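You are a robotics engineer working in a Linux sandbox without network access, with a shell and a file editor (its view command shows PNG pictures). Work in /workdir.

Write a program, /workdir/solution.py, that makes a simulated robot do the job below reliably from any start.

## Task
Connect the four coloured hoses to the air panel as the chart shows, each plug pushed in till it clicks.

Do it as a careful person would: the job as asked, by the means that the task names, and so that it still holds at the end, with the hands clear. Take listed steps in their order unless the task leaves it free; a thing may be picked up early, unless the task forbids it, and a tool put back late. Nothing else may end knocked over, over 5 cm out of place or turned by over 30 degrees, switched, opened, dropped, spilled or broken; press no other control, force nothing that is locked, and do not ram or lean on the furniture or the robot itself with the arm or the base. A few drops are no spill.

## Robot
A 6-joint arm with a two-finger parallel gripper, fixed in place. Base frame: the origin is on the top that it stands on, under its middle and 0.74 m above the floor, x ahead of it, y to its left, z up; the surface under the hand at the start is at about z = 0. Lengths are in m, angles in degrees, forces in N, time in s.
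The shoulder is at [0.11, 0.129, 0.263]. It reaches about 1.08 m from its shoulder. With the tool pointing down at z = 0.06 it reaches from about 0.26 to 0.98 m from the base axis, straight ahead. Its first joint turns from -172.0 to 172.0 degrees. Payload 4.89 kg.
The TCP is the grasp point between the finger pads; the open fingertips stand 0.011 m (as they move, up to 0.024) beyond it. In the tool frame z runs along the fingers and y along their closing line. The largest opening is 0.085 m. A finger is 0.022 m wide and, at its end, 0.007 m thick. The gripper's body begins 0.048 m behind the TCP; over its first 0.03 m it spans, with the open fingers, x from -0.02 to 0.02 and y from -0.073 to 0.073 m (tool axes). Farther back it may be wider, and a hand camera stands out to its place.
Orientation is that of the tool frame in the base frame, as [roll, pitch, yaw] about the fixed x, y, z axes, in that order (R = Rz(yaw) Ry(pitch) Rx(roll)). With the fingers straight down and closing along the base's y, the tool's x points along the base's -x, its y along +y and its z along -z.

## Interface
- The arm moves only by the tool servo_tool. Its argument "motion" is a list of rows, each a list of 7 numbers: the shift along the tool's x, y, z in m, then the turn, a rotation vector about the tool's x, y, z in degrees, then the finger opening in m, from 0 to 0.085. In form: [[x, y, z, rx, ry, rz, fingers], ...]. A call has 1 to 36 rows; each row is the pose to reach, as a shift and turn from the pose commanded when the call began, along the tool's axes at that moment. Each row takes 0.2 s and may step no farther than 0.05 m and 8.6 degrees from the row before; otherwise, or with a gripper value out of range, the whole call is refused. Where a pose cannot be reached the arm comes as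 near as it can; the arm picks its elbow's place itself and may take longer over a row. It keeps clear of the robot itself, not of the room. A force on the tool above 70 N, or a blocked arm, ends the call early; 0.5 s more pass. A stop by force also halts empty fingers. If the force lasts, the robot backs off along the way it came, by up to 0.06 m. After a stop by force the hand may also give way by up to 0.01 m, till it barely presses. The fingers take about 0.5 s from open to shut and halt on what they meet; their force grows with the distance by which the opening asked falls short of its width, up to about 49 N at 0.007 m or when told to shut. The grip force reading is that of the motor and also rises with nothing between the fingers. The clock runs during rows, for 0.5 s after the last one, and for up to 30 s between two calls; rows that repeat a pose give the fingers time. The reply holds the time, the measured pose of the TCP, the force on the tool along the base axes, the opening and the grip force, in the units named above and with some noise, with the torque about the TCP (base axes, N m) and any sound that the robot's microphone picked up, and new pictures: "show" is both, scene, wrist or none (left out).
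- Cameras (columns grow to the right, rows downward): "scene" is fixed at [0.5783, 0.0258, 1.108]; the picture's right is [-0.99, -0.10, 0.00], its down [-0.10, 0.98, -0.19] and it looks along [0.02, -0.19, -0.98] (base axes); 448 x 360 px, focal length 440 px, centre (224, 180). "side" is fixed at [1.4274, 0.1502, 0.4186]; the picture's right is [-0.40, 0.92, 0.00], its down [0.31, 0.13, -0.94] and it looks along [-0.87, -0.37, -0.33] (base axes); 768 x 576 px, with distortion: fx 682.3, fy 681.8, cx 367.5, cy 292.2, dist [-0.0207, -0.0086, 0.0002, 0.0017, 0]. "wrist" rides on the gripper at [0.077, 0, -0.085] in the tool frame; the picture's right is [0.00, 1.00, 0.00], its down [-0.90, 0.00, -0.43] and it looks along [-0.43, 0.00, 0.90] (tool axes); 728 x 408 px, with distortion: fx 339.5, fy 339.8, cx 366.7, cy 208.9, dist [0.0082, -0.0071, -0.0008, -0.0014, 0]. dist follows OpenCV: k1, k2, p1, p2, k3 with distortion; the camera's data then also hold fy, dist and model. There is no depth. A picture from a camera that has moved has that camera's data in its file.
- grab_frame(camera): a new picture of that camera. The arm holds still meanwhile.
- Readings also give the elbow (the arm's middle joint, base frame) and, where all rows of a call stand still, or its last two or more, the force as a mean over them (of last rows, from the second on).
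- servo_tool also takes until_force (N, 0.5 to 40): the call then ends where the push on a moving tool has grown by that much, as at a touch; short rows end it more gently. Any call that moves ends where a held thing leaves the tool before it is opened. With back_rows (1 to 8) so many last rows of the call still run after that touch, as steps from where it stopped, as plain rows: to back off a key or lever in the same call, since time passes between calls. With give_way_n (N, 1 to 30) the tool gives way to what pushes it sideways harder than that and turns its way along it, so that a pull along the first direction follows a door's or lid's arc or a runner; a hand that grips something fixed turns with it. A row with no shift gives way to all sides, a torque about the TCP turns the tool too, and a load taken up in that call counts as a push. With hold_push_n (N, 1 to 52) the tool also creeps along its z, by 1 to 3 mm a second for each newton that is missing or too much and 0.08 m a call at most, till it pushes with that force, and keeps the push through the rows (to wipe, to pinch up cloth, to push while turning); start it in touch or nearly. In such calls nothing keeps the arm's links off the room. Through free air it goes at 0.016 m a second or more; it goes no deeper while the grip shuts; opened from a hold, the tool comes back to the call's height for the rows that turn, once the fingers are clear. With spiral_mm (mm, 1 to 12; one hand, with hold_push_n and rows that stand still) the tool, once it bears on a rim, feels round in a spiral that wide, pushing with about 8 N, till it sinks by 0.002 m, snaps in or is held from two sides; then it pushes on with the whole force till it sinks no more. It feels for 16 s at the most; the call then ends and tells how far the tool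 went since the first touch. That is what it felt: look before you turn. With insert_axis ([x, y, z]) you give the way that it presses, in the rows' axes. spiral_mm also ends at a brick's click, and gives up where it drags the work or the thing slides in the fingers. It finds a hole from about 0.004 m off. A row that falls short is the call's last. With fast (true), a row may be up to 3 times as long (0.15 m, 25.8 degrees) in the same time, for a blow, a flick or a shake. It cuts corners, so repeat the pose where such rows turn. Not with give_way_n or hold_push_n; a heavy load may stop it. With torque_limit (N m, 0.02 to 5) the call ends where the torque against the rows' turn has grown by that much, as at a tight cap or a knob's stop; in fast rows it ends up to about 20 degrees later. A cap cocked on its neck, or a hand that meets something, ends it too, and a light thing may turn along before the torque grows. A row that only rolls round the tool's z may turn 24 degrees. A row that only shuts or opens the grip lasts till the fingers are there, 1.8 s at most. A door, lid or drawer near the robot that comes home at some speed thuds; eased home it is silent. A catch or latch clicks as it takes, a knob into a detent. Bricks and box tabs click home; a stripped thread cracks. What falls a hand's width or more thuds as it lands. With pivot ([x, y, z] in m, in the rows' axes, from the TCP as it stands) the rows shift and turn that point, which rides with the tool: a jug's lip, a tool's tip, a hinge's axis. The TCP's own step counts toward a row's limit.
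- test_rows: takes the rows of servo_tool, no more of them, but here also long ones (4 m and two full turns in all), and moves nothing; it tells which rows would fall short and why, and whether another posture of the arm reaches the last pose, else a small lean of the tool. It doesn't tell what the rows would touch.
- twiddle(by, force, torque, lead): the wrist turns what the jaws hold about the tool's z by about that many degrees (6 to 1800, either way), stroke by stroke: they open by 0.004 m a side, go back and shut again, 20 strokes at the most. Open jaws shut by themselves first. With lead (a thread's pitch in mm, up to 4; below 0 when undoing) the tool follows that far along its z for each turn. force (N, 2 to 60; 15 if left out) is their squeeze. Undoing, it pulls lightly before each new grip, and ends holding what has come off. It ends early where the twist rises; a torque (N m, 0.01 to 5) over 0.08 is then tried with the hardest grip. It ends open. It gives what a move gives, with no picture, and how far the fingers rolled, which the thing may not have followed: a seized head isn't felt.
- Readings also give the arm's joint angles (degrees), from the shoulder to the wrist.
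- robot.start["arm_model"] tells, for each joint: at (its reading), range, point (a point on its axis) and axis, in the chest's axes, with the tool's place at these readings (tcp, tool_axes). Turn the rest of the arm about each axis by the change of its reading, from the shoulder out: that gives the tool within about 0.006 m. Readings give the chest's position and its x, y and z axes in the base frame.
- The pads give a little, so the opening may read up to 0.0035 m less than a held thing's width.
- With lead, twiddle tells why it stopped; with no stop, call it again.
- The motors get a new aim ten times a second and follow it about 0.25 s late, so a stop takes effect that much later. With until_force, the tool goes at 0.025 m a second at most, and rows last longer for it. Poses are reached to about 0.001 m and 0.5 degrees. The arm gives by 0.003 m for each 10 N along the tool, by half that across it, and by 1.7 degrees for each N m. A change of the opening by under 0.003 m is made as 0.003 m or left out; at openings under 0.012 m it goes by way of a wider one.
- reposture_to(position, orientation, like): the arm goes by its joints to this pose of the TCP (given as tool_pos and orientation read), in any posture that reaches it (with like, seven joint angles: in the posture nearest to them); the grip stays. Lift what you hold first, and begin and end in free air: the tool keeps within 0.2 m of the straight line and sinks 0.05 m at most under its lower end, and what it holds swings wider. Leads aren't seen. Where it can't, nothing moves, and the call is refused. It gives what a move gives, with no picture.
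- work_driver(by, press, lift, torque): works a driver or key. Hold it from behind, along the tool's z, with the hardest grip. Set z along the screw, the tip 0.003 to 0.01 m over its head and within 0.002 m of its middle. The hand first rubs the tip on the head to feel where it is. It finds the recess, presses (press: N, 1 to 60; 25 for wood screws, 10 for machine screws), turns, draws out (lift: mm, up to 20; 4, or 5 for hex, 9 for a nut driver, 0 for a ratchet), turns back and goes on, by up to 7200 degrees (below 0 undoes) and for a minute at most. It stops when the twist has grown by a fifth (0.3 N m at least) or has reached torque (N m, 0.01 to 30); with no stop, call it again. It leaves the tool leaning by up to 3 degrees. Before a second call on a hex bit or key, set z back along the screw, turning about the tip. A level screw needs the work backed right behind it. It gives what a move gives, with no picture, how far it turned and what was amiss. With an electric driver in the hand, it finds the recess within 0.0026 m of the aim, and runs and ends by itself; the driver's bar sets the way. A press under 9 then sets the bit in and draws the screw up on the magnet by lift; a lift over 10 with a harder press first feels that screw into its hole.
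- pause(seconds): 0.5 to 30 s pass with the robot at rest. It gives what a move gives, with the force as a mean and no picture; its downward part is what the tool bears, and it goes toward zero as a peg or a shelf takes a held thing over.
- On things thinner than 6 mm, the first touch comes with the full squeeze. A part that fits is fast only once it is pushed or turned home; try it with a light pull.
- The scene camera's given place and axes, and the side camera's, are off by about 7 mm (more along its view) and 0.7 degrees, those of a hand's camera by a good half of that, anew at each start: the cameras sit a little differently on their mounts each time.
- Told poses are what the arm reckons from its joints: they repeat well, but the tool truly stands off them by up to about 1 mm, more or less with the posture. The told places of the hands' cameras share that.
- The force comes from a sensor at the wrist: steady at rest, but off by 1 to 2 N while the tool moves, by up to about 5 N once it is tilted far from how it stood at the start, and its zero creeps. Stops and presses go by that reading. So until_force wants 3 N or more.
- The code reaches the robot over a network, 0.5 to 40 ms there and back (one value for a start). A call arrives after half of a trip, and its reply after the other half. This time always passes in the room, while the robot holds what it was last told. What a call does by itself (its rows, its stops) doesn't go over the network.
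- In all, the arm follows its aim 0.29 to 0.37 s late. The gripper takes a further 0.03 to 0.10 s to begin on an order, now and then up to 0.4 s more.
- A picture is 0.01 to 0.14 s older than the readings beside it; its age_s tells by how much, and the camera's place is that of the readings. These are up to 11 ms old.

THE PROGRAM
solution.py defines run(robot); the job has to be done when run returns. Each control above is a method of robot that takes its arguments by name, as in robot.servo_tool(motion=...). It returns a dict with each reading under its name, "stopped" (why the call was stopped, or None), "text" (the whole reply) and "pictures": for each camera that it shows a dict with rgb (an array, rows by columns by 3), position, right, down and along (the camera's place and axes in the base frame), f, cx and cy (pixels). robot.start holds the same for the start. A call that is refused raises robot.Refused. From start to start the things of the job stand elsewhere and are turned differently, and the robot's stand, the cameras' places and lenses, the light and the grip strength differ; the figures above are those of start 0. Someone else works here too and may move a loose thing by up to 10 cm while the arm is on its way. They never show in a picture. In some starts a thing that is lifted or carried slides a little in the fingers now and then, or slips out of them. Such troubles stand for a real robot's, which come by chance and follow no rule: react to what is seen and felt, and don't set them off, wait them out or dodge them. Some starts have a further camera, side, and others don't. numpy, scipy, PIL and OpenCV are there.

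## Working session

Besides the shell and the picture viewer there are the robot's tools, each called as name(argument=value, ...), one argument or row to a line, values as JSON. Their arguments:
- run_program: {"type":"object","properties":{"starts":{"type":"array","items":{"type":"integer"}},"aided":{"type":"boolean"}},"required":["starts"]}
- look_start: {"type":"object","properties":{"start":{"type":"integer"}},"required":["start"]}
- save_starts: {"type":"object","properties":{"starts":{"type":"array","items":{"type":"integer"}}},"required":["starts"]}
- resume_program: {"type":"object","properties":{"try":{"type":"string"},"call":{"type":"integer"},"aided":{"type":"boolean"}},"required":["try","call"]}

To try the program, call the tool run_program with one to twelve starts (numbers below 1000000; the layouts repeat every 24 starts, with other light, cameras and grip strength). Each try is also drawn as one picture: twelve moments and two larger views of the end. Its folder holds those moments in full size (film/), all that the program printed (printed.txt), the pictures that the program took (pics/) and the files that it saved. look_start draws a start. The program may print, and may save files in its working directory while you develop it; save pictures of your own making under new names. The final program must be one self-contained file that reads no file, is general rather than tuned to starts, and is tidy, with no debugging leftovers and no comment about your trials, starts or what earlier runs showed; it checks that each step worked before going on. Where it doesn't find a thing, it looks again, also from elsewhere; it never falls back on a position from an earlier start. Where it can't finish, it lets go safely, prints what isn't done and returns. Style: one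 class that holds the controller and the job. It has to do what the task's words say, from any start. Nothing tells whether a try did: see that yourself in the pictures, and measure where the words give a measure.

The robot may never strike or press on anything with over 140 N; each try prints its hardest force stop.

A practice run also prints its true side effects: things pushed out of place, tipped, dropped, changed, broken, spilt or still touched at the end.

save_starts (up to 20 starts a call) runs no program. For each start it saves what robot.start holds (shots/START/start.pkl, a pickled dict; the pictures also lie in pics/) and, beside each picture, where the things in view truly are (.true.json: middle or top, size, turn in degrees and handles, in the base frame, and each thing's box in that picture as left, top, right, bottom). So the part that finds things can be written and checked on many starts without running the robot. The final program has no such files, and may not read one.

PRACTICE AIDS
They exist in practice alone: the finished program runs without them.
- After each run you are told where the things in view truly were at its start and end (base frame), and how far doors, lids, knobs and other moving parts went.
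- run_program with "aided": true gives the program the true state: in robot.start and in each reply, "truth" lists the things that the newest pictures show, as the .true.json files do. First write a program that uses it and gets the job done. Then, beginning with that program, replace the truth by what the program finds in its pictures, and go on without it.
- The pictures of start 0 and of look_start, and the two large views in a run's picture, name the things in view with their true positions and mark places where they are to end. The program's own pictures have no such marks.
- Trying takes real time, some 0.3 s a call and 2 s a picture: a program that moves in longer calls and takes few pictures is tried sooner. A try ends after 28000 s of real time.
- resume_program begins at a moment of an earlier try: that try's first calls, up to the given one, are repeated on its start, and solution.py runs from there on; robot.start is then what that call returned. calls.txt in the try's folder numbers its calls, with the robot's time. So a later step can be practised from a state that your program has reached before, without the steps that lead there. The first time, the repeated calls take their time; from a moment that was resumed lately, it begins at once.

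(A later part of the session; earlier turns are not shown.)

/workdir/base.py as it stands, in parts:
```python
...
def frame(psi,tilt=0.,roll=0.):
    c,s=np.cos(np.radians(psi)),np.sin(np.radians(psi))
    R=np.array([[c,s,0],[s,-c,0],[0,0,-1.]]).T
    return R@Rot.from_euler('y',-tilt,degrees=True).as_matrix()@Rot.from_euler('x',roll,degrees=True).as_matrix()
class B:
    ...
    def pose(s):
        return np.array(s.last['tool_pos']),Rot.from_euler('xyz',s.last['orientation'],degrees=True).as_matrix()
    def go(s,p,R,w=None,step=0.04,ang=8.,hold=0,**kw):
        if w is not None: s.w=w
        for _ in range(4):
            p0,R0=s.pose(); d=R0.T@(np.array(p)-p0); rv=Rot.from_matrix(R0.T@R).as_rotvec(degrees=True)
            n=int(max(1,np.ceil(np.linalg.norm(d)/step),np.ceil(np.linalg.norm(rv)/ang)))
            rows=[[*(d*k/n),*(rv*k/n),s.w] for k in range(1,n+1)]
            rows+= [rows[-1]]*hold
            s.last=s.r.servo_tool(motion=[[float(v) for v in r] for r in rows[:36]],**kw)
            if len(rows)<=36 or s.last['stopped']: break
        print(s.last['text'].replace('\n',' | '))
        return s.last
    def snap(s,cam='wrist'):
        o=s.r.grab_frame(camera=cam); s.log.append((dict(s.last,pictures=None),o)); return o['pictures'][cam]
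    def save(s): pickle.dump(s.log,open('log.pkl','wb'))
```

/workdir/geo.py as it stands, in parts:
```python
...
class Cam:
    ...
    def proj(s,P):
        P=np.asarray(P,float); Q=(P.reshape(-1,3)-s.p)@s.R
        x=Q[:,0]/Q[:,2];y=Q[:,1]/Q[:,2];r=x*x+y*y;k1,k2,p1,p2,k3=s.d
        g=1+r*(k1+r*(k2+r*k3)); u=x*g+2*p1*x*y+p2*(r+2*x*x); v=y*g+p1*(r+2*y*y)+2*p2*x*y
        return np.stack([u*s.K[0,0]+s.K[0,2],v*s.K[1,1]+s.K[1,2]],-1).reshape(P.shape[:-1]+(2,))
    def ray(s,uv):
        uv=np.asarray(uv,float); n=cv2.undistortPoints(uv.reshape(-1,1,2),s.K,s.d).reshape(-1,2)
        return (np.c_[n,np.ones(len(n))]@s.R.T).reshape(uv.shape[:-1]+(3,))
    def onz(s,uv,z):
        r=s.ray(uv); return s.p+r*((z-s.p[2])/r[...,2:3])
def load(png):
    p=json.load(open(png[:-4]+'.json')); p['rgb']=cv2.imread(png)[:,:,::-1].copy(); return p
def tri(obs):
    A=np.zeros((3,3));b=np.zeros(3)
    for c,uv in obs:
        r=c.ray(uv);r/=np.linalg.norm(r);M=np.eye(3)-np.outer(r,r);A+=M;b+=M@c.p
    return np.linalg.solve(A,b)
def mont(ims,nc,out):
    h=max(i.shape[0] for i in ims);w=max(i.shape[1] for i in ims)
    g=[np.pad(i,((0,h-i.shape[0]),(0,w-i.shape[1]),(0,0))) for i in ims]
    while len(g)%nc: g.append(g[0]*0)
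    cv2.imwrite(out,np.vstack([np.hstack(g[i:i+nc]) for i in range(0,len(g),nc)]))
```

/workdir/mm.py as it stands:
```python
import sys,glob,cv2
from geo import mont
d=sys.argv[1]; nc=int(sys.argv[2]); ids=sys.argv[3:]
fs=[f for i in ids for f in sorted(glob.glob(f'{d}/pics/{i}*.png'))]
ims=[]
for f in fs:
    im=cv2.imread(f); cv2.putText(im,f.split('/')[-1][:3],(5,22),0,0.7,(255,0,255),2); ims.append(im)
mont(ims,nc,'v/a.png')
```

View /workdir/v/a.png

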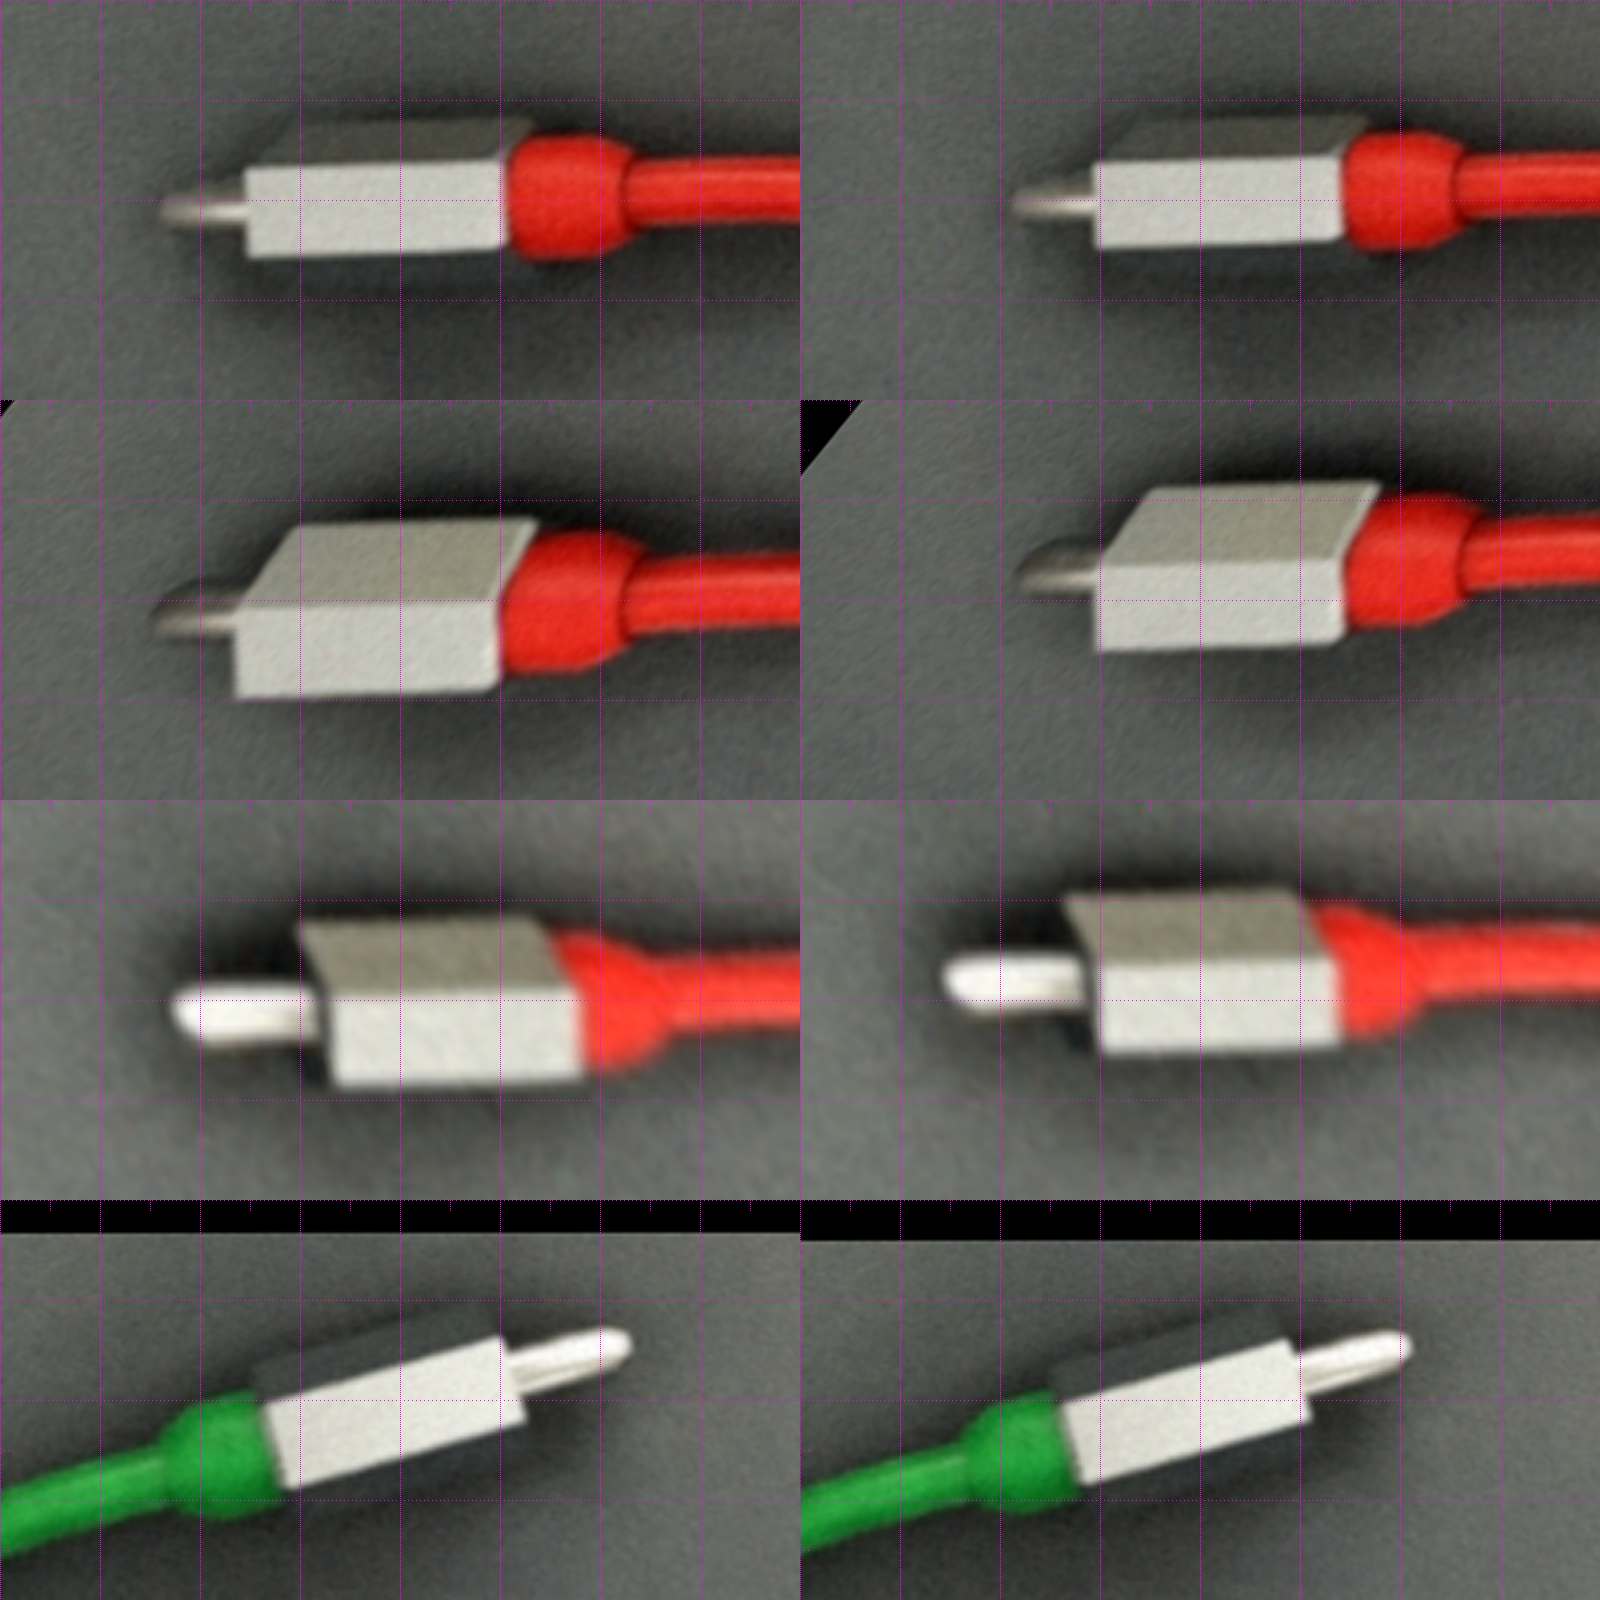

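```bash
cd /workdir; python3 - <<'E'
s=open('base.py').read()
s=s.replace("""        print(s.last['text'].replace('\\n',' | '))
""","""        s.say()
""")
s+='''    def say(s):
        print(' | '.join(l for l in s.last['text'].split('\\n') if not l.startswith(('chest','elbow','joints allow'))))
'''
open('base.py','w').write(s)
E
cat base.py > solution.py; cat >> solution.py <<'E'
def run(robot):
    b=B(robot)
    b.go([0.666,-0.215,0.07],frame(1.5),w=0.035,hold=2); b.snap()
    b.go([0.666,-0.215,0.026],frame(1.5),step=0.01,hold=2); b.snap()
    b.go([0.666,-0.215,0.026],frame(1.5),w=0.0,hold=3); b.snap(); b.snap('side')
    b.go([0.666,-0.215,0.08],frame(1.5),step=0.02,hold=1); b.snap()
    b.go([0.5318,-0.24,0.08],frame(90),step=0.02,hold=1); b.snap(); b.snap('side'); b.snap('scene')
    b.go([0.5318,-0.274,0.059],frame(90),step=0.01,hold=2); b.snap()
    b.go([0.5318,-0.279,0.059],frame(90),step=0.01,hold=2); b.snap()
    for y in np.arange(-0.281,-0.306,-0.002):
        o=b.go([0.5318,y,0.059],frame(90),step=0.01,hold=2)
        if o['contact_force'][1]>45: break
    print(o.keys())
    b.snap(); b.snap('side')
    p,R=b.pose()
    b.go(p+[0,0.003,0],frame(90),hold=2)
    b.go(p+[0,0.006,0],frame(90),hold=2)
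    p,R=b.pose()
    b.go(p,frame(90),w=0.028,hold=3); b.snap()
    b.go(p+[0,0,0.06],frame(90),hold=1); b.snap(); b.snap('side'); b.snap('scene')
    b.save()
E
```

```text
(no output)
```

run_program(
  starts=[0],
)

```text
start 0: the program ran to its end; ended at 37 s after 39 calls; force stops 0; side effects: none; picture: runs/004_start0/film.png
truly, at the start (base frame, m): blue air hose middle [0.337, -0.274, 0.007]; blue hose plug middle [0.503, -0.248, 0.008], turned -172.0 degrees; blue hose plug middle [0.172, -0.246, 0.007], turned -57.0 degrees; yellow air hose middle [0.778, -0.152, 0.004]; yellow hose plug middle [0.947, -0.128, 0.007], turned -7.0 degrees; yellow hose plug middle [0.609, -0.14, 0.007], turned 17.0 degrees; red air hose middle [0.831, -0.227, 0.004]; red hose plug middle [1.0, -0.204, 0.007], turned -10.0 degrees; red hose plug middle [0.661, -0.215, 0.007], turned 14.0 degrees; green air hose middle [0.413, -0.268, 0.005]; green hose plug middle [0.569, -0.201, 0.007], turned -7.0 degrees; green hose plug middle [0.246, -0.295, 0.008], turned -168.0 degrees
truly, at the end (base frame, m): blue air hose middle [0.337, -0.274, 0.007]; blue hose plug middle [0.503, -0.248, 0.008], turned -172.0 degrees; blue hose plug middle [0.172, -0.246, 0.007], turned -57.0 degrees; yellow air hose middle [0.778, -0.152, 0.004]; yellow hose plug middle [0.947, -0.128, 0.007], turned -30.0 degrees; yellow hose plug middle [0.609, -0.14, 0.007], turned 54.0 degrees; red air hose middle [0.654, -0.215, 0.015]; red hose plug middle [0.824, -0.194, 0.007], turned 15.0 degrees; red hose plug middle [0.532, -0.299, 0.04], turned 84.0 degrees; green air hose middle [0.413, -0.268, 0.005]; green hose plug middle [0.569, -0.201, 0.007], turned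 -7.0 degrees; green hose plug middle [0.246, -0.295, 0.008], turned -168.0 degrees; hose chart middle [0.511, -0.53, 0.133], turned -176.0 degrees
asp_force: 48.9 | joint angles: [-45.9, 31.3, 0.0, 114.6, 145.9, 89.9, 44.1] | heard: snap
t: 27.5 | tool_pos: [0.532, -0.2955, 0.0591] | orientation: [180.0, -0.4, 90.0] | contact_force: [3.4, 24.1, 6.9] | mean force: [3.32, 23.91, 6.75] | moment: [0.26, -0.05, 0.09] | width: 0.0159 | grasp_force: 49.7 | joint angles: [-46.1, 31.3, 0.0, 114.5, 145.5, 89.7, 43.9]
t: 28.7 | tool_pos: [0.5321, -0.2956, 0.0591] | orientation: [-179.8, -0.6, 90.2] | contact_force: [2.2, 32.8, 8.2] | mean force: [2.07, 32.49, 8.14] | moment: [0.49, -0.04, -0.06] | width: 0.0159 | grasp_force: 48.8 | joint angles: [-46.1, 31.4, 0.0, 114.2, 145.0, 89.8, 43.7]
t: 29.9 | tool_pos: [0.5319, -0.2995, 0.0584] | orientation: [179.8, -0.1, 90.0] | contact_force: [4.8, 36.1, 7.3] | mean force: [4.99, 35.83, 7.25] | moment: [0.61, -0.01, 0.06] | width: 0.0159 | grasp_force: 48.6 | joint angles: [-46.4, 31.6, 0.0, 114.4, 146.0, 89.8, 43.6]
t: 31.1 | tool_pos: [0.5319, -0.2996, 0.0584] | orientation: [179.9, -0.2, 90.0] | contact_force: [4.6, 46.0, 8.2] | mean force: [4.55, 46.06, 8.13] | moment: [0.57, -0.04, 0.07] | width: 0.0159 | grasp_force: 49.1 | joint angles: [-46.4, 31.6, 0.0, 114.2, 145.7, 89.8, 43.6]
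dict_keys(['stopped', 'text', 't', 'tool_pos', 'orientation', 'contact_force', 'mean force', 'moment', 'width', 'grasp_force', 'joint angles', 'elbow', "joints allow a turn about the tool's z of", 'chest position', 'chest axes', 'pictures'])
t: 32.3 | tool_pos: [0.532, -0.2995, 0.0584] | orientation: [179.9, -0.2, 90.0] | contact_force: [6.4, 37.5, 6.4] | mean force: [5.97, 38.07, 6.38] | moment: [0.62, 0.08, 0.1] | width: 0.0159 | grasp_force: 48.1 | joint angles: [-46.4, 31.6, 0.0, 114.2, 145.8, 89.8, 43.6]
t: 33.5 | tool_pos: [0.5319, -0.2992, 0.0582] | orientation: [179.8, 0.7, 90.0] | contact_force: [7.7, 23.0, 3.0] | mean force: [7.62, 23.36, 2.93] | moment: [0.75, -0.09, 0.14] | width: 0.0159 | grasp_force: 48.5 | joint angles: [-46.1, 31.6, 0.0, 114.7, 146.8, 90.3, 43.9]
t: 35.3 | tool_pos: [0.53, -0.307, 0.0584] | orientation: [-179.8, 1.7, 89.5] | contact_force: [0.0, 0.4, 0.2] | mean force: [-0.1, 0.3, 0.21] | moment: [-0.07, -0.01, 0.01] | width: 0.0284 | grasp_force: 0.0 | joint angles: [-46.4, 31.8, 0.0, 114.4, 147.2, 91.3, 44.1]
t: 36.5 | tool_pos: [0.5324, -0.2987, 0.1185] | orientation: [-179.7, -0.2, 89.9] | contact_force: [0.1, -0.1, -0.5] | moment: [0.02, -0.01, -0.02] | width: 0.0284 | grasp_force: 0.0 | joint angles: [-46.1, 24.8, 0.0, 112.5, 136.9, 90.1, 43.9]
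```

```bash
cd /workdir; cut -c1-330 runs/004_start0/printed.txt | sed 's/joint angles: [^|]*//'; ls runs/004_start0/pics | grep png | tr '\n' ' '; python3 mm.py runs/004_start0 3 '00[1-9]_w' '0[1-4]?_w'
```

```text
t: 5.6 | tool_pos: [0.6658, -0.2152, 0.0699] | orientation: [180.0, 0.2, 1.7] | contact_force: [-0.1, 0.6, 0.7] | mean force: [0.21, 0.32, 0.25] | moment: [-0.11, -0.02, 0.02] | width: 0.0348 | grasp_force: 0.1 | 
t: 7.6 | tool_pos: [0.6658, -0.2154, 0.0264] | orientation: [-179.9, -0.3, 1.2] | contact_force: [0.3, -0.3, 0.1] | mean force: [0.44, -0.09, -0.12] | moment: [0.02, 0.04, 0.01] | width: 0.0348 | grasp_force: 0.1 | 
t: 9.0 | tool_pos: [0.6661, -0.2155, 0.0265] | orientation: [180.0, 0.2, 1.8] | contact_force: [-0.2, 0.2, 2.6] | mean force: [-0.49, 0.19, 2.46] | moment: [0.03, -0.01, 0.02] | width: 0.0159 | grasp_force: 49.0 | 
t: 10.5 | tool_pos: [0.6658, -0.214, 0.0792] | orientation: [-180.0, 0.2, 1.2] | contact_force: [-0.2, 0.3, -0.4] | moment: [-0.04, -0.03, 0.0] | width: 0.0159 | grasp_force: 48.8 | 
t: 13.7 | tool_pos: [0.5323, -0.2405, 0.0797] | orientation: [179.8, 0.0, 89.9] | contact_force: [1.0, 0.8, -1.2] | moment: [-0.13, 0.13, 0.0] | width: 0.0159 | grasp_force: 49.2 | 
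t: 15.5 | tool_pos: [0.5323, -0.2737, 0.0587] | orientation: [179.8, 0.4, 90.3] | contact_force: [0.1, 0.0, 0.0] | mean force: [0.23, -0.17, -0.37] | moment: [-0.02, 0.02, -0.01] | width: 0.0159 | grasp_force: 49.1 | 
t: 16.7 | tool_pos: [0.5317, -0.2792, 0.0585] | orientation: [179.9, -0.1, 89.8] | contact_force: [0.1, 0.4, -0.3] | mean force: [0.19, 0.35, -0.25] | moment: [-0.07, 0.0, 0.0] | width: 0.0159 | grasp_force: 48.5 | 
t: 17.9 | tool_pos: [0.5321, -0.2813, 0.0597] | orientation: [-179.6, -0.1, 90.3] | contact_force: [0.3, 0.3, -0.2] | mean force: [0.41, 0.32, -0.28] | moment: [-0.08, 0.05, 0.0] | width: 0.0159 | grasp_force: 49.2 | 
t: 19.1 | tool_pos: [0.5308, -0.2823, 0.0595] | orientation: [179.9, -0.1, 89.8] | contact_force: [0.3, 0.0, -0.2] | mean force: [0.34, 0.24, -0.24] | moment: [-0.03, 0.04, 0.0] | width: 0.0159 | grasp_force: 49.2 | 
t: 20.3 | tool_pos: [0.5322, -0.2843, 0.0585] | orientation: [-180.0, -0.3, 89.8] | contact_force: [-0.7, 4.1, 1.3] | mean force: [-0.71, 3.98, 1.24] | moment: [0.0, 0.1, -0.05] | width: 0.0159 | grasp_force: 49.1 | 
t: 21.5 | tool_pos: [0.5317, -0.286, 0.0592] | orientation: [179.9, -0.1, 90.3] | contact_force: [-0.4, 8.1, 2.8] | mean force: [-0.19, 8.23, 2.84] | moment: [0.01, -0.05, -0.01] | width: 0.0159 | grasp_force: 48.9 | 
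t: 22.7 | tool_pos: [0.5321, -0.2888, 0.0592] | orientation: [179.9, 0.1, 89.9] | contact_force: [-0.7, 7.5, 1.6] | mean force: [-0.71, 7.56, 1.64] | moment: [0.11, 0.0, -0.03] | width: 0.0159 | grasp_force: 48.7 | 
t: 23.9 | tool_pos: [0.532, -0.2894, 0.0591] | orientation: [179.8, -0.1, 90.0] | contact_force: [1.3, 12.8, 4.0] | mean force: [1.2, 12.42, 4.03] | moment: [0.09, 0.01, 0.02] | width: 0.0159 | grasp_force: 48.5 | 
t: 25.1 | tool_pos: [0.5321, -0.2909, 0.0593] | orientation: [-179.8, -0.3, 90.2] | contact_force: [0.8, 18.2, 5.6] | mean force: [0.84, 18.15, 5.92] | moment: [0.15, -0.05, 0.01] | width: 0.0159 | grasp_force: 49.2 | 
t: 26.3 | tool_pos: [0.532, -0.2948, 0.0593] | orientation: [-180.0, -0.1, 90.0] | contact_force: [3.1, 18.4, 5.1] | mean force: [3.03, 21.02, 5.64] | moment: [0.12, -0.08, 0.07] | width: 0.0159 | grasp_force: 48.9 | | heard: snap
t: 27.5 | tool_pos: [0.532, -0.2955, 0.0591] | orientation: [180.0, -0.4, 90.0] | contact_force: [3.4, 24.1, 6.9] | mean force: [3.32, 23.91, 6.75] | moment: [0.26, -0.05, 0.09] | width: 0.0159 | grasp_force: 49.7 | 
t: 28.7 | tool_pos: [0.5321, -0.2956, 0.0591] | orientation: [-179.8, -0.6, 90.2] | contact_force: [2.2, 32.8, 8.2] | mean force: [2.07, 32.49, 8.14] | moment: [0.49, -0.04, -0.06] | width: 0.0159 | grasp_force: 48.8 | 
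t: 29.9 | tool_pos: [0.5319, -0.2995, 0.0584] | orientation: [179.8, -0.1, 90.0] | contact_force: [4.8, 36.1, 7.3] | mean force: [4.99, 35.83, 7.25] | moment: [0.61, -0.01, 0.06] | width: 0.0159 | grasp_force: 48.6 | 
t: 31.1 | tool_pos: [0.5319, -0.2996, 0.0584] | orientation: [179.9, -0.2, 90.0] | contact_force: [4.6, 46.0, 8.2] | mean force: [4.55, 46.06, 8.13] | moment: [0.57, -0.04, 0.07] | width: 0.0159 | grasp_force: 49.1 | 
dict_keys(['stopped', 'text', 't', 'tool_pos', 'orientation', 'contact_force', 'mean force', 'moment', 'width', 'grasp_force', 'joint angles', 'elbow', "joints allow a turn about the tool's z of", 'chest position', 'chest axes', 'pictures'])
t: 32.3 | tool_pos: [0.532, -0.2995, 0.0584] | orientation: [179.9, -0.2, 90.0] | contact_force: [6.4, 37.5, 6.4] | mean force: [5.97, 38.07, 6.38] | moment: [0.62, 0.08, 0.1] | width: 0.0159 | grasp_force: 48.1 | 
t: 33.5 | tool_pos: [0.5319, -0.2992, 0.0582] | orientation: [179.8, 0.7, 90.0] | contact_force: [7.7, 23.0, 3.0] | mean force: [7.62, 23.36, 2.93] | moment: [0.75, -0.09, 0.14] | width: 0.0159 | grasp_force: 48.5 | 
t: 35.3 | tool_pos: [0.53, -0.307, 0.0584] | orientation: [-179.8, 1.7, 89.5] | contact_force: [0.0, 0.4, 0.2] | mean force: [-0.1, 0.3, 0.21] | moment: [-0.07, -0.01, 0.01] | width: 0.0284 | grasp_force: 0.0 | 
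t: 36.5 | tool_pos: [0.5324, -0.2987, 0.1185] | orientation: [-179.7, -0.2, 89.9] | contact_force: [0.1, -0.1, -0.5] | moment: [0.02, -0.01, -0.02] | width: 0.0284 | grasp_force: 0.0 | 
000_scene.png 000_side.png 000_wrist.png 003_wrist.png 005_wrist.png 007_wrist.png 008_side.png 010_wrist.png 013_wrist.png 014_side.png 015_scene.png 017_wrist.png 019_wrist.png 035_wrist.png 036_side.png 040_wrist.png 043_wrist.png 044_side.png 045_scene.png 
```

View /workdir/v/a.png

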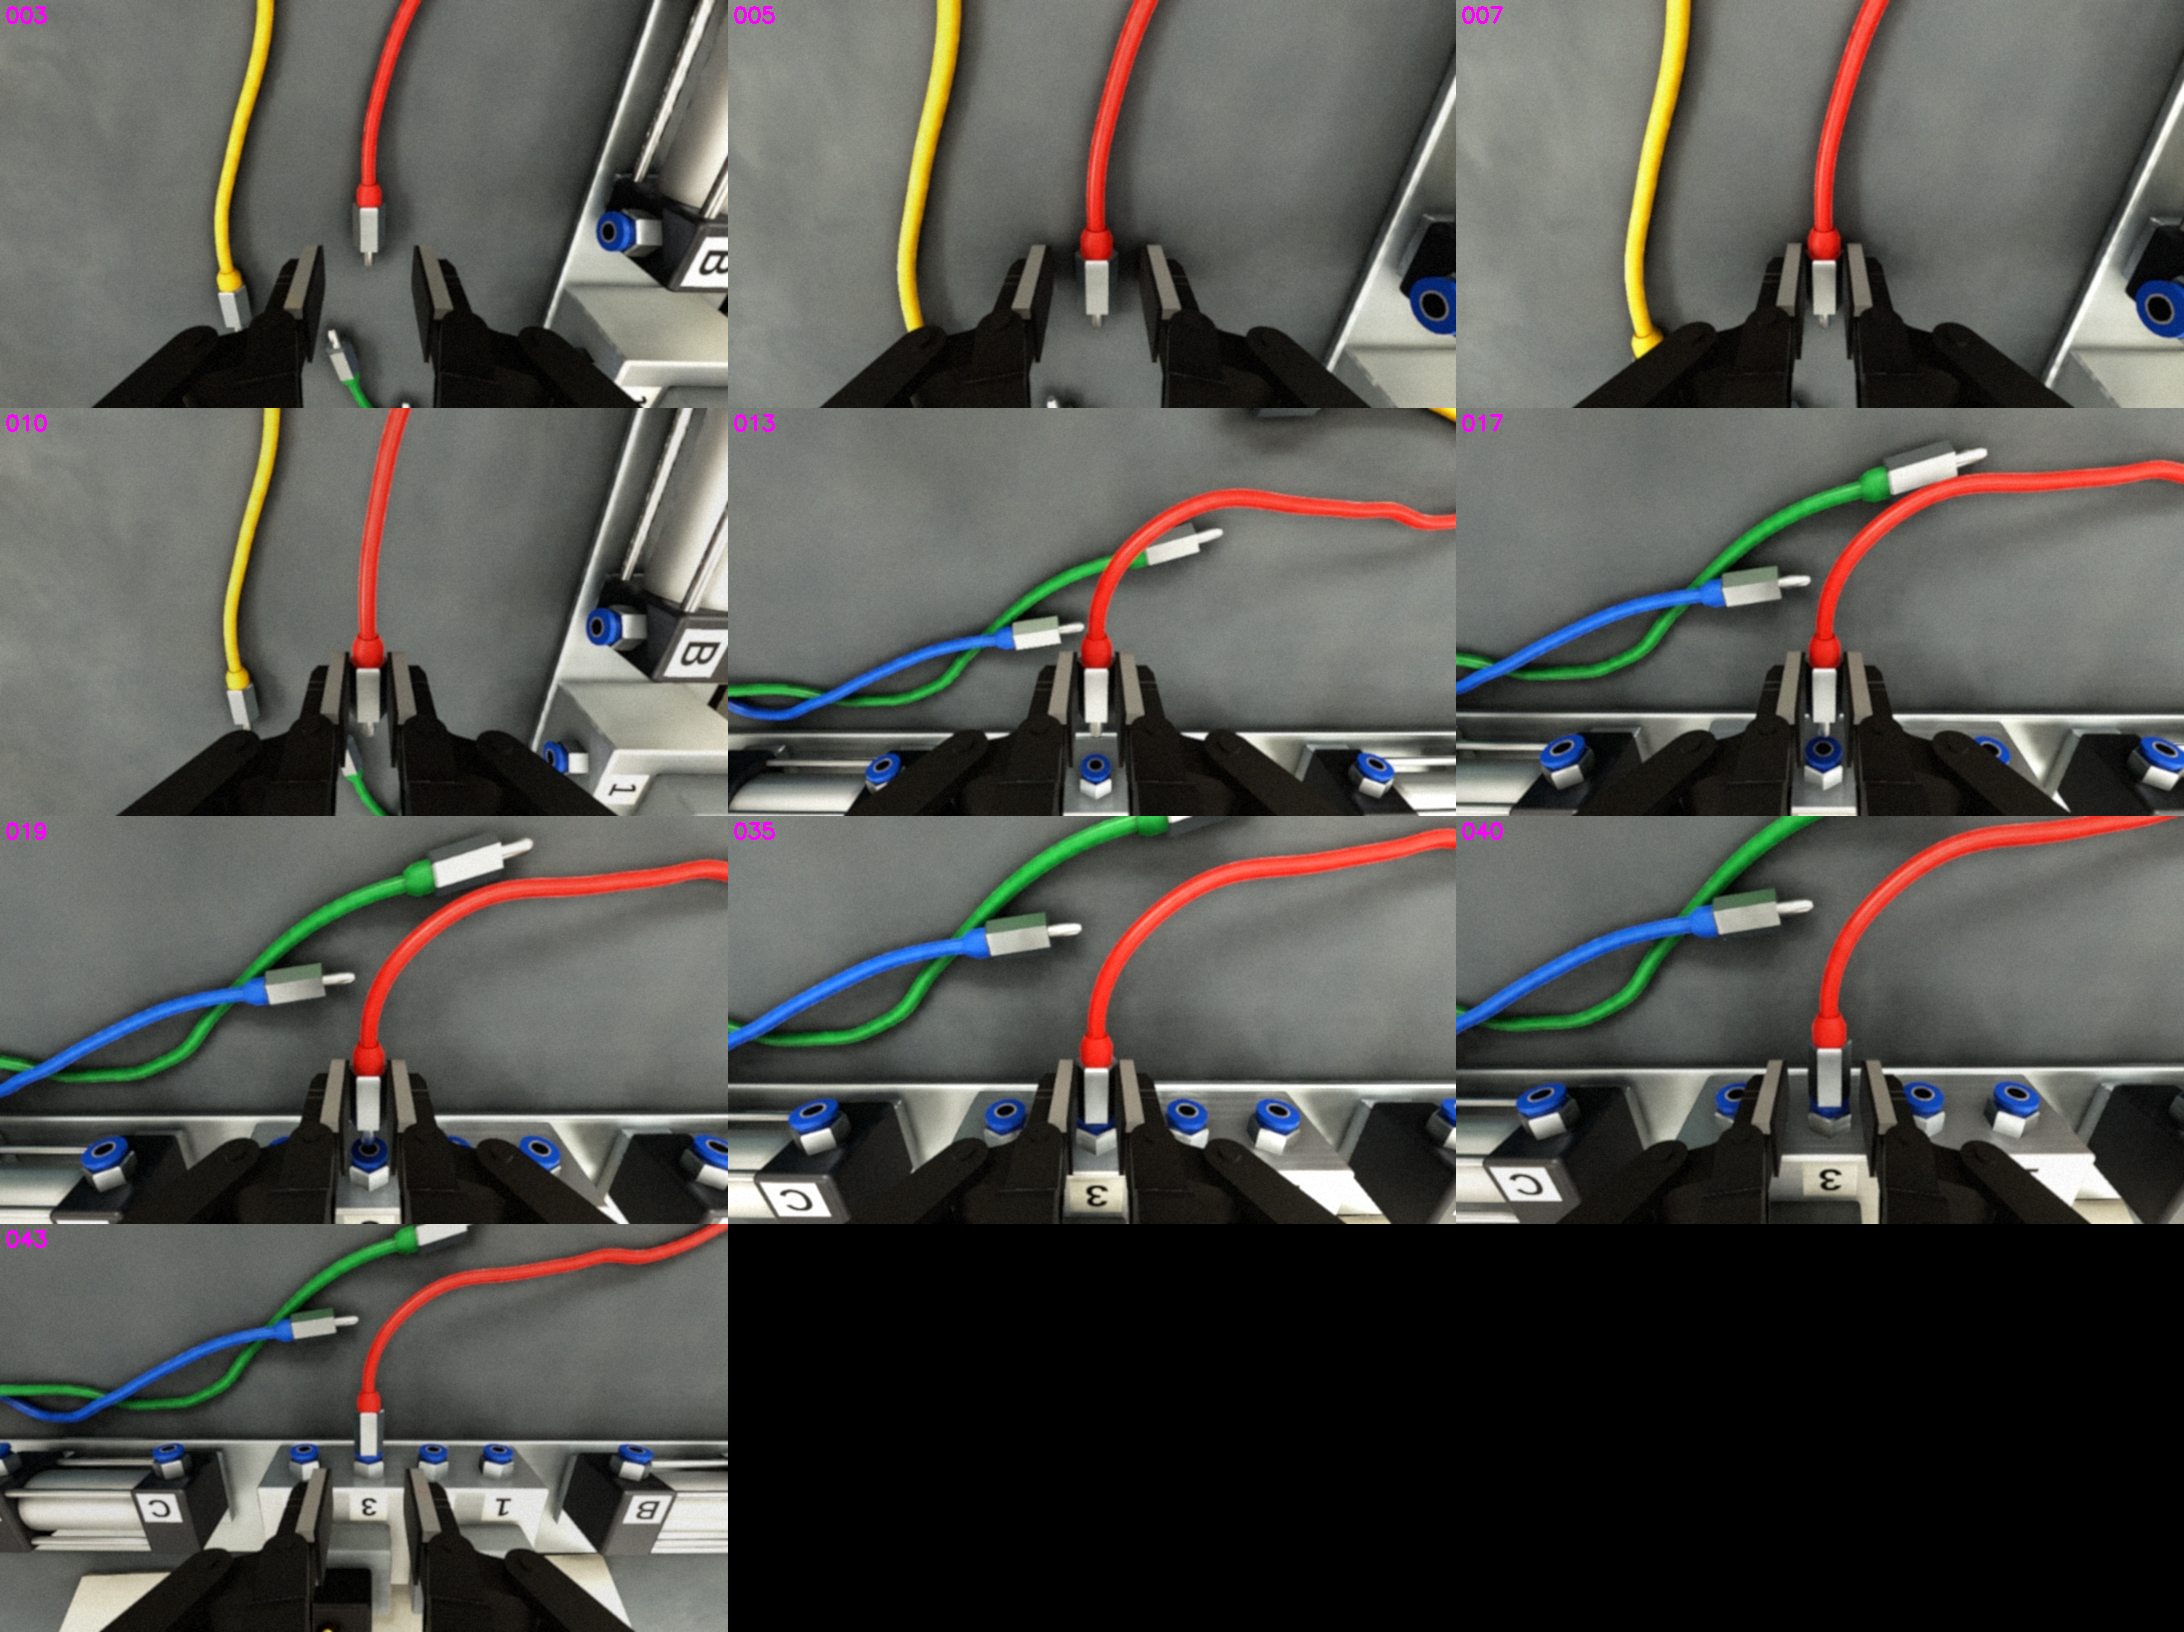

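```bash
cd /workdir; cat > panm.py <<'E'
from geo import *
x=pickle.load(open('ba0.pkl','rb'))
def cam(n,run='003'):
    c=Cam(load(f'runs/{run}_start0/pics/{n}_wrist.png')); c.p=c.p+c.R@x[24:27]; c.R=c.R@Rot.from_rotvec(x[27:30]).as_matrix(); return c
O=np.array([0.5498,-0.3101,0])
def T(*o): 
    P=tri([(cam(n),uv) for n,uv in o]); return np.round((P-O)*1000,1)
def Z(n,uv,z): return np.round((cam(n).onz(uv,z)-O)*1000,1)
def Y(n,uv,v):
    c=cam(n); r=c.ray(uv); return np.round((c.p+r*(O[1]+v-c.p[1])/r[1]-O)*1000,1)
print('block top front corner(1 side)',T(('034',(503,249)),('007',(481,296)),('021',(499,320))))
print('nut on solenoid',T(('034',(442,388)),('002',(401,305))),T(('034',(291,388)),('002',(334,305)),('030',(166,182))))
print('plate corner',T(('005',(528,254)),('016',(597,283)),('019',(569,240))), Z('002',(608,283),0.004),Z('002',(131,283),0.004),Z('002',(110,221),0.004))
boxes=[(-.32,.32,-.1,0,0,.004),(-.08,.08,-.085,-.013,0,.055)]
def draw(n,boxes,s=2):
    c=cam(n); im=cv2.resize(c.rgb[:,:,::-1],None,fx=s,fy=s,interpolation=cv2.INTER_CUBIC)
    for b in boxes:
        for ax in range(3):
            for i in (0,1):
                for j in (0,1):
                    P=np.zeros((20,3)); P[:,ax]=np.linspace(b[2*ax],b[2*ax+1],20); a1,a2=(ax+1)%3,(ax+2)%3
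                    P[:,a1]=b[2*a1+i];P[:,a2]=b[2*a2+j]
                    if ((P+O-c.p)@c.R[:,2]).min()<0.03: continue
                    uv=(c.proj(P+O)+.5)*s-.5
                    if np.abs(uv).max()<3000: cv2.polylines(im,[np.round(uv*8).astype(np.int32)],False,(255,0,255),1,cv2.LINE_AA,3)
    return im
if __name__=='__main__':
    boxes=[(-.32,.32,-.1,0,0,.004),(-.08,.08,-.085,-.013,0,.056),(.116,.144,-.058,-.013,.017,.063),(.216,.244,-.058,-.013,.017,.063),(.02,.052,-.075,-.04,.075,.1),(.008,.064,-.08,-.032,.056,.075),(.244,.285,-.043,-.028,.032,.048)]
    mont([draw('005',boxes)[400:],draw('034',boxes)[350:],draw('030',boxes)[:,:900]],1,'v/a.png')
E
python3 panm.py
```

```text
block top front corner(1 side) [ 74.8 -14.6  57.6]
nut on solenoid [ 35.  -55.8 112.1] [-36.1 -59.7 108.5]
plate corner [330.2 -12.8   4.9] [ 336.7 -111.5    4. ] [-331.3 -110.9    4. ] [-328.6  -13.1    4. ]
```

View /workdir/v/a.png

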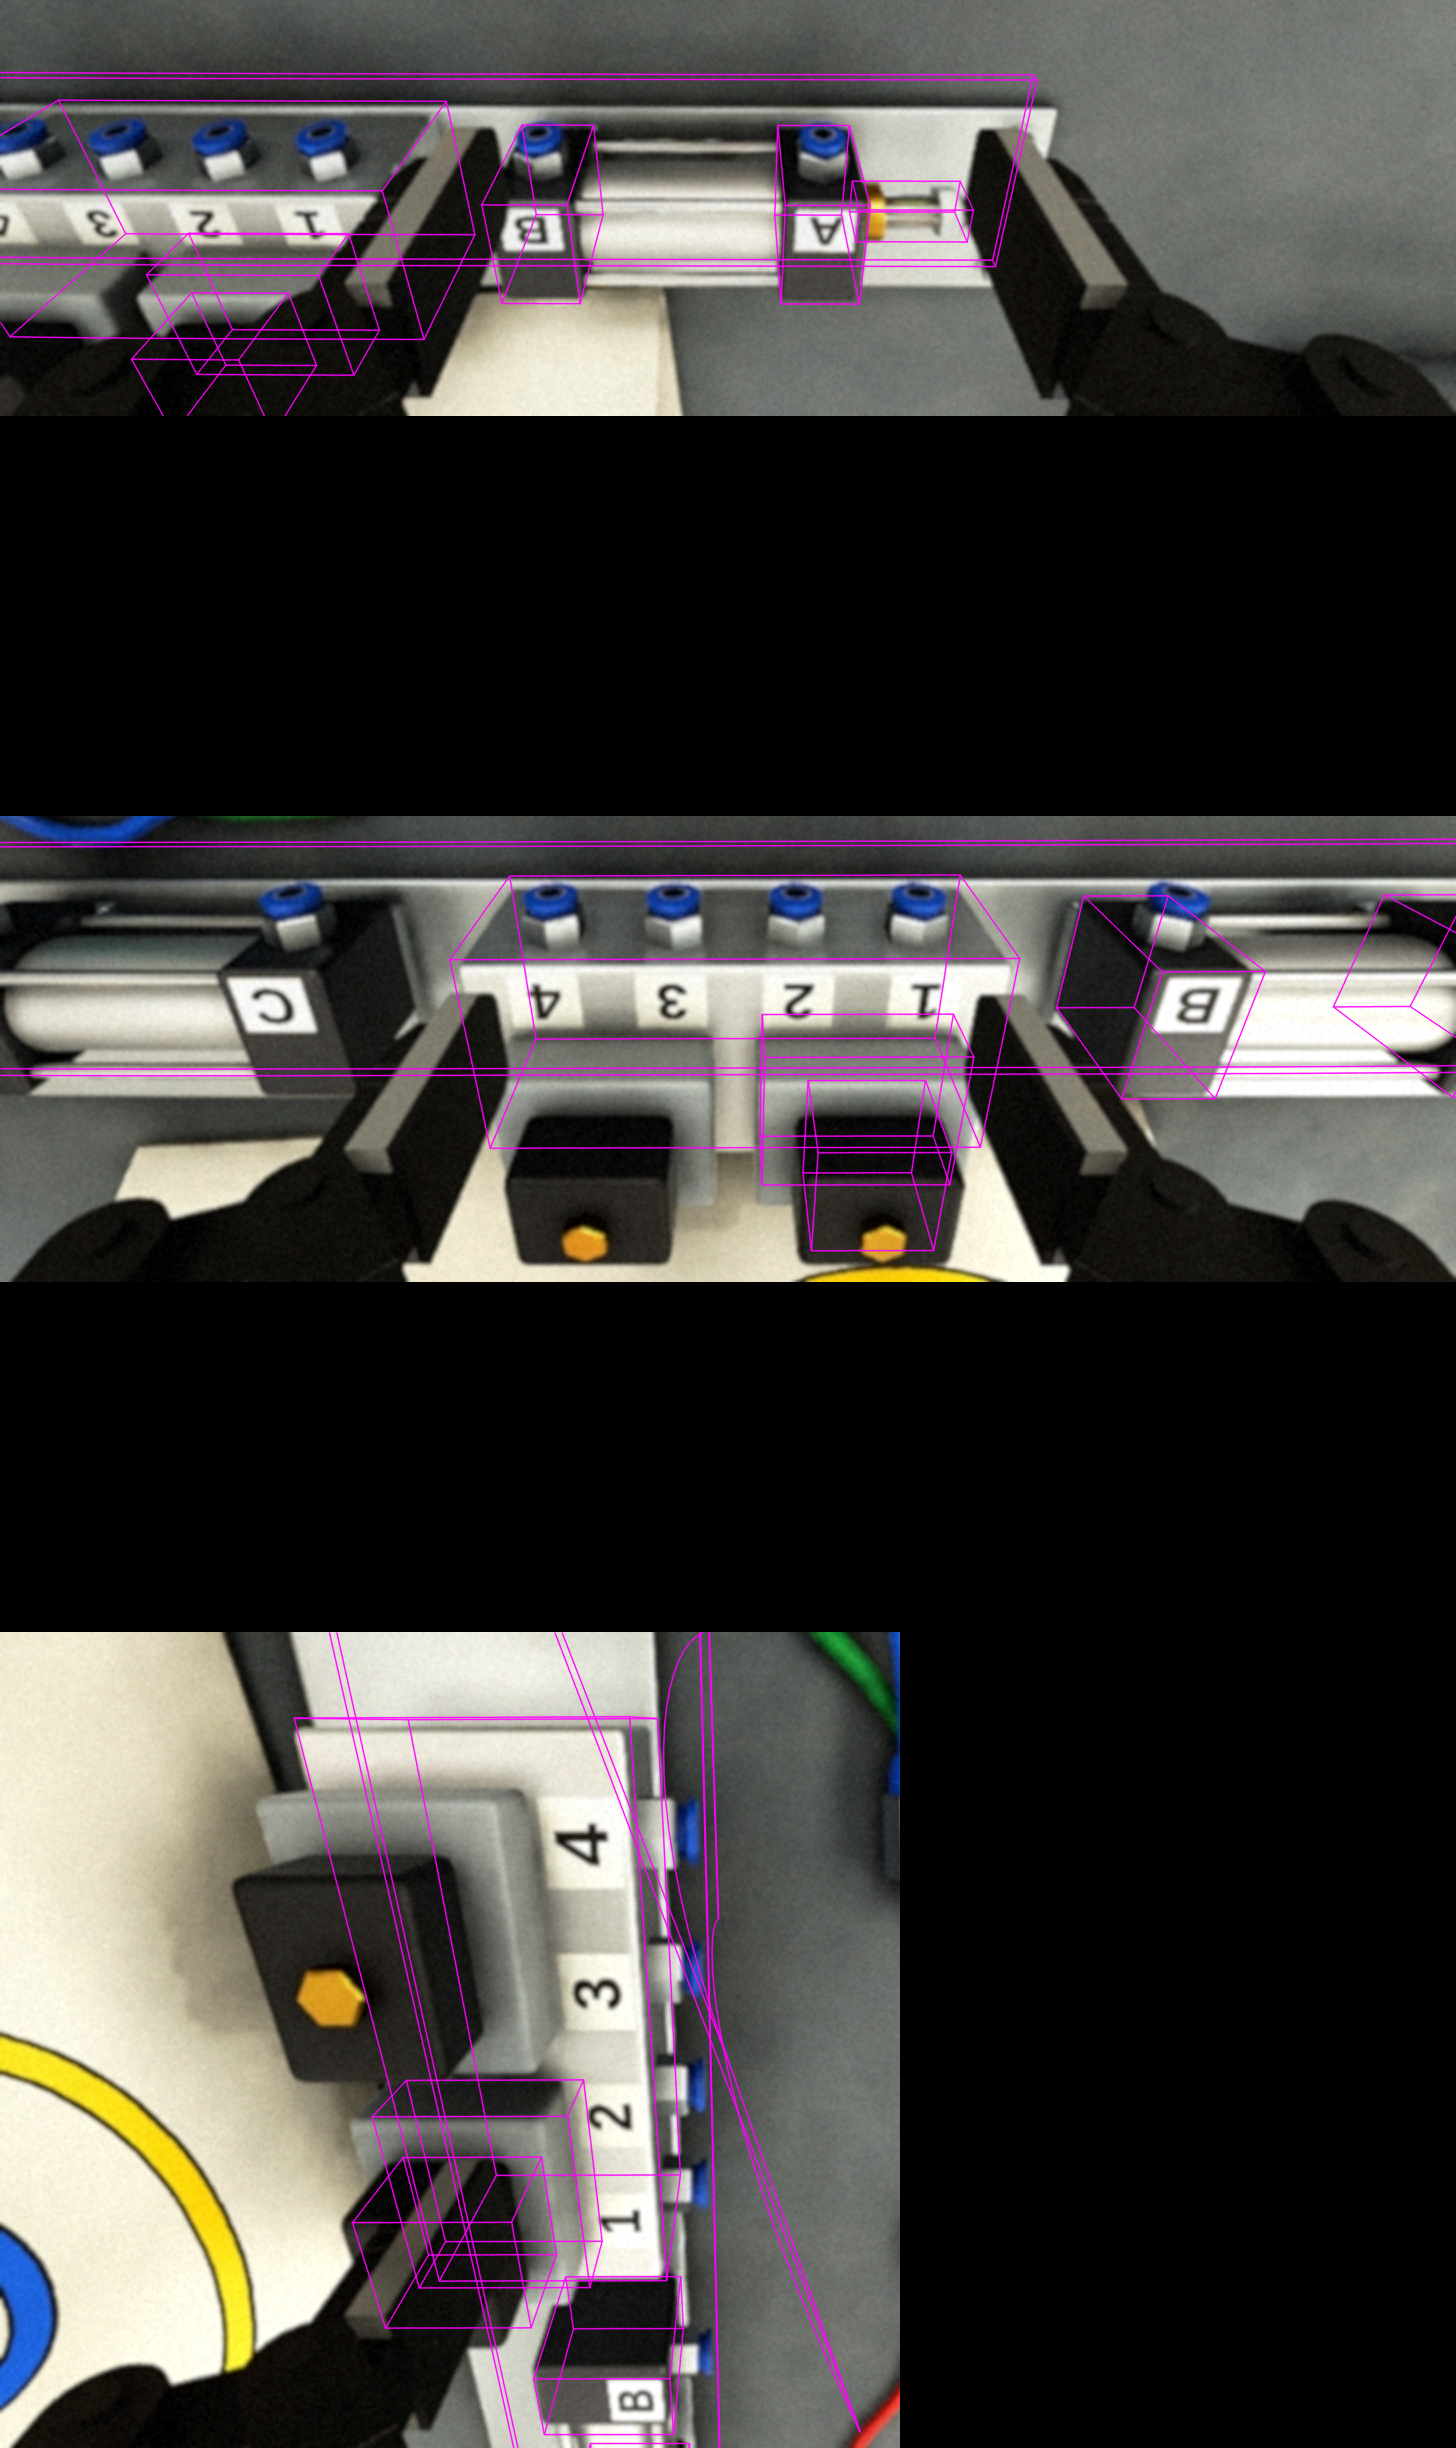

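save_starts(
  starts=[1000,1001,1002,1003,1004,1005,1006,1007,1008,1009,1010,1011,1012,1013,1014,1015,1016,1017,1018,1019],
)

```text
shots/1000: start.pkl, pics/000_scene.true.json, pics/000_wrist.true.json, pics/000_side.true.json
shots/1001: start.pkl, pics/000_scene.true.json, pics/000_wrist.true.json, pics/000_side.true.json
shots/1002: start.pkl, pics/000_scene.true.json, pics/000_wrist.true.json, pics/000_side.true.json
shots/1003: start.pkl, pics/000_scene.true.json, pics/000_wrist.true.json, pics/000_side.true.json
shots/1004: start.pkl, pics/000_scene.true.json, pics/000_wrist.true.json, pics/000_side.true.json
shots/1005: start.pkl, pics/000_scene.true.json, pics/000_wrist.true.json, pics/000_side.true.json
shots/1006: start.pkl, pics/000_scene.true.json, pics/000_wrist.true.json, pics/000_side.true.json
shots/1007: start.pkl, pics/000_scene.true.json, pics/000_wrist.true.json, pics/000_side.true.json
shots/1008: start.pkl, pics/000_scene.true.json, pics/000_wrist.true.json, pics/000_side.true.json
shots/1009: start.pkl, pics/000_scene.true.json, pics/000_wrist.true.json, pics/000_side.true.json
shots/1010: start.pkl, pics/000_scene.true.json, pics/000_wrist.true.json, pics/000_side.true.json
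shots/1011: start.pkl, pics/000_scene.true.json, pics/000_wrist.true.json, pics/000_side.true.json
shots/1012: start.pkl, pics/000_scene.true.json, pics/000_wrist.true.json, pics/000_side.true.json
shots/1013: start.pkl, pics/000_scene.true.json, pics/000_wrist.true.json, pics/000_side.true.json
shots/1014: start.pkl, pics/000_scene.true.json, pics/000_wrist.true.json, pics/000_side.true.json
shots/1015: start.pkl, pics/000_scene.true.json, pics/000_wrist.true.json, pics/000_side.true.json
shots/1016: start.pkl, pics/000_scene.true.json, pics/000_wrist.true.json, pics/000_side.true.json
shots/1017: start.pkl, pics/000_scene.true.json, pics/000_wrist.true.json, pics/000_side.true.json
shots/1018: start.pkl, pics/000_scene.true.json, pics/000_wrist.true.json, pics/000_side.true.json
shots/1019: start.pkl, pics/000_scene.true.json, pics/000_wrist.true.json, pics/000_side.true.json
```

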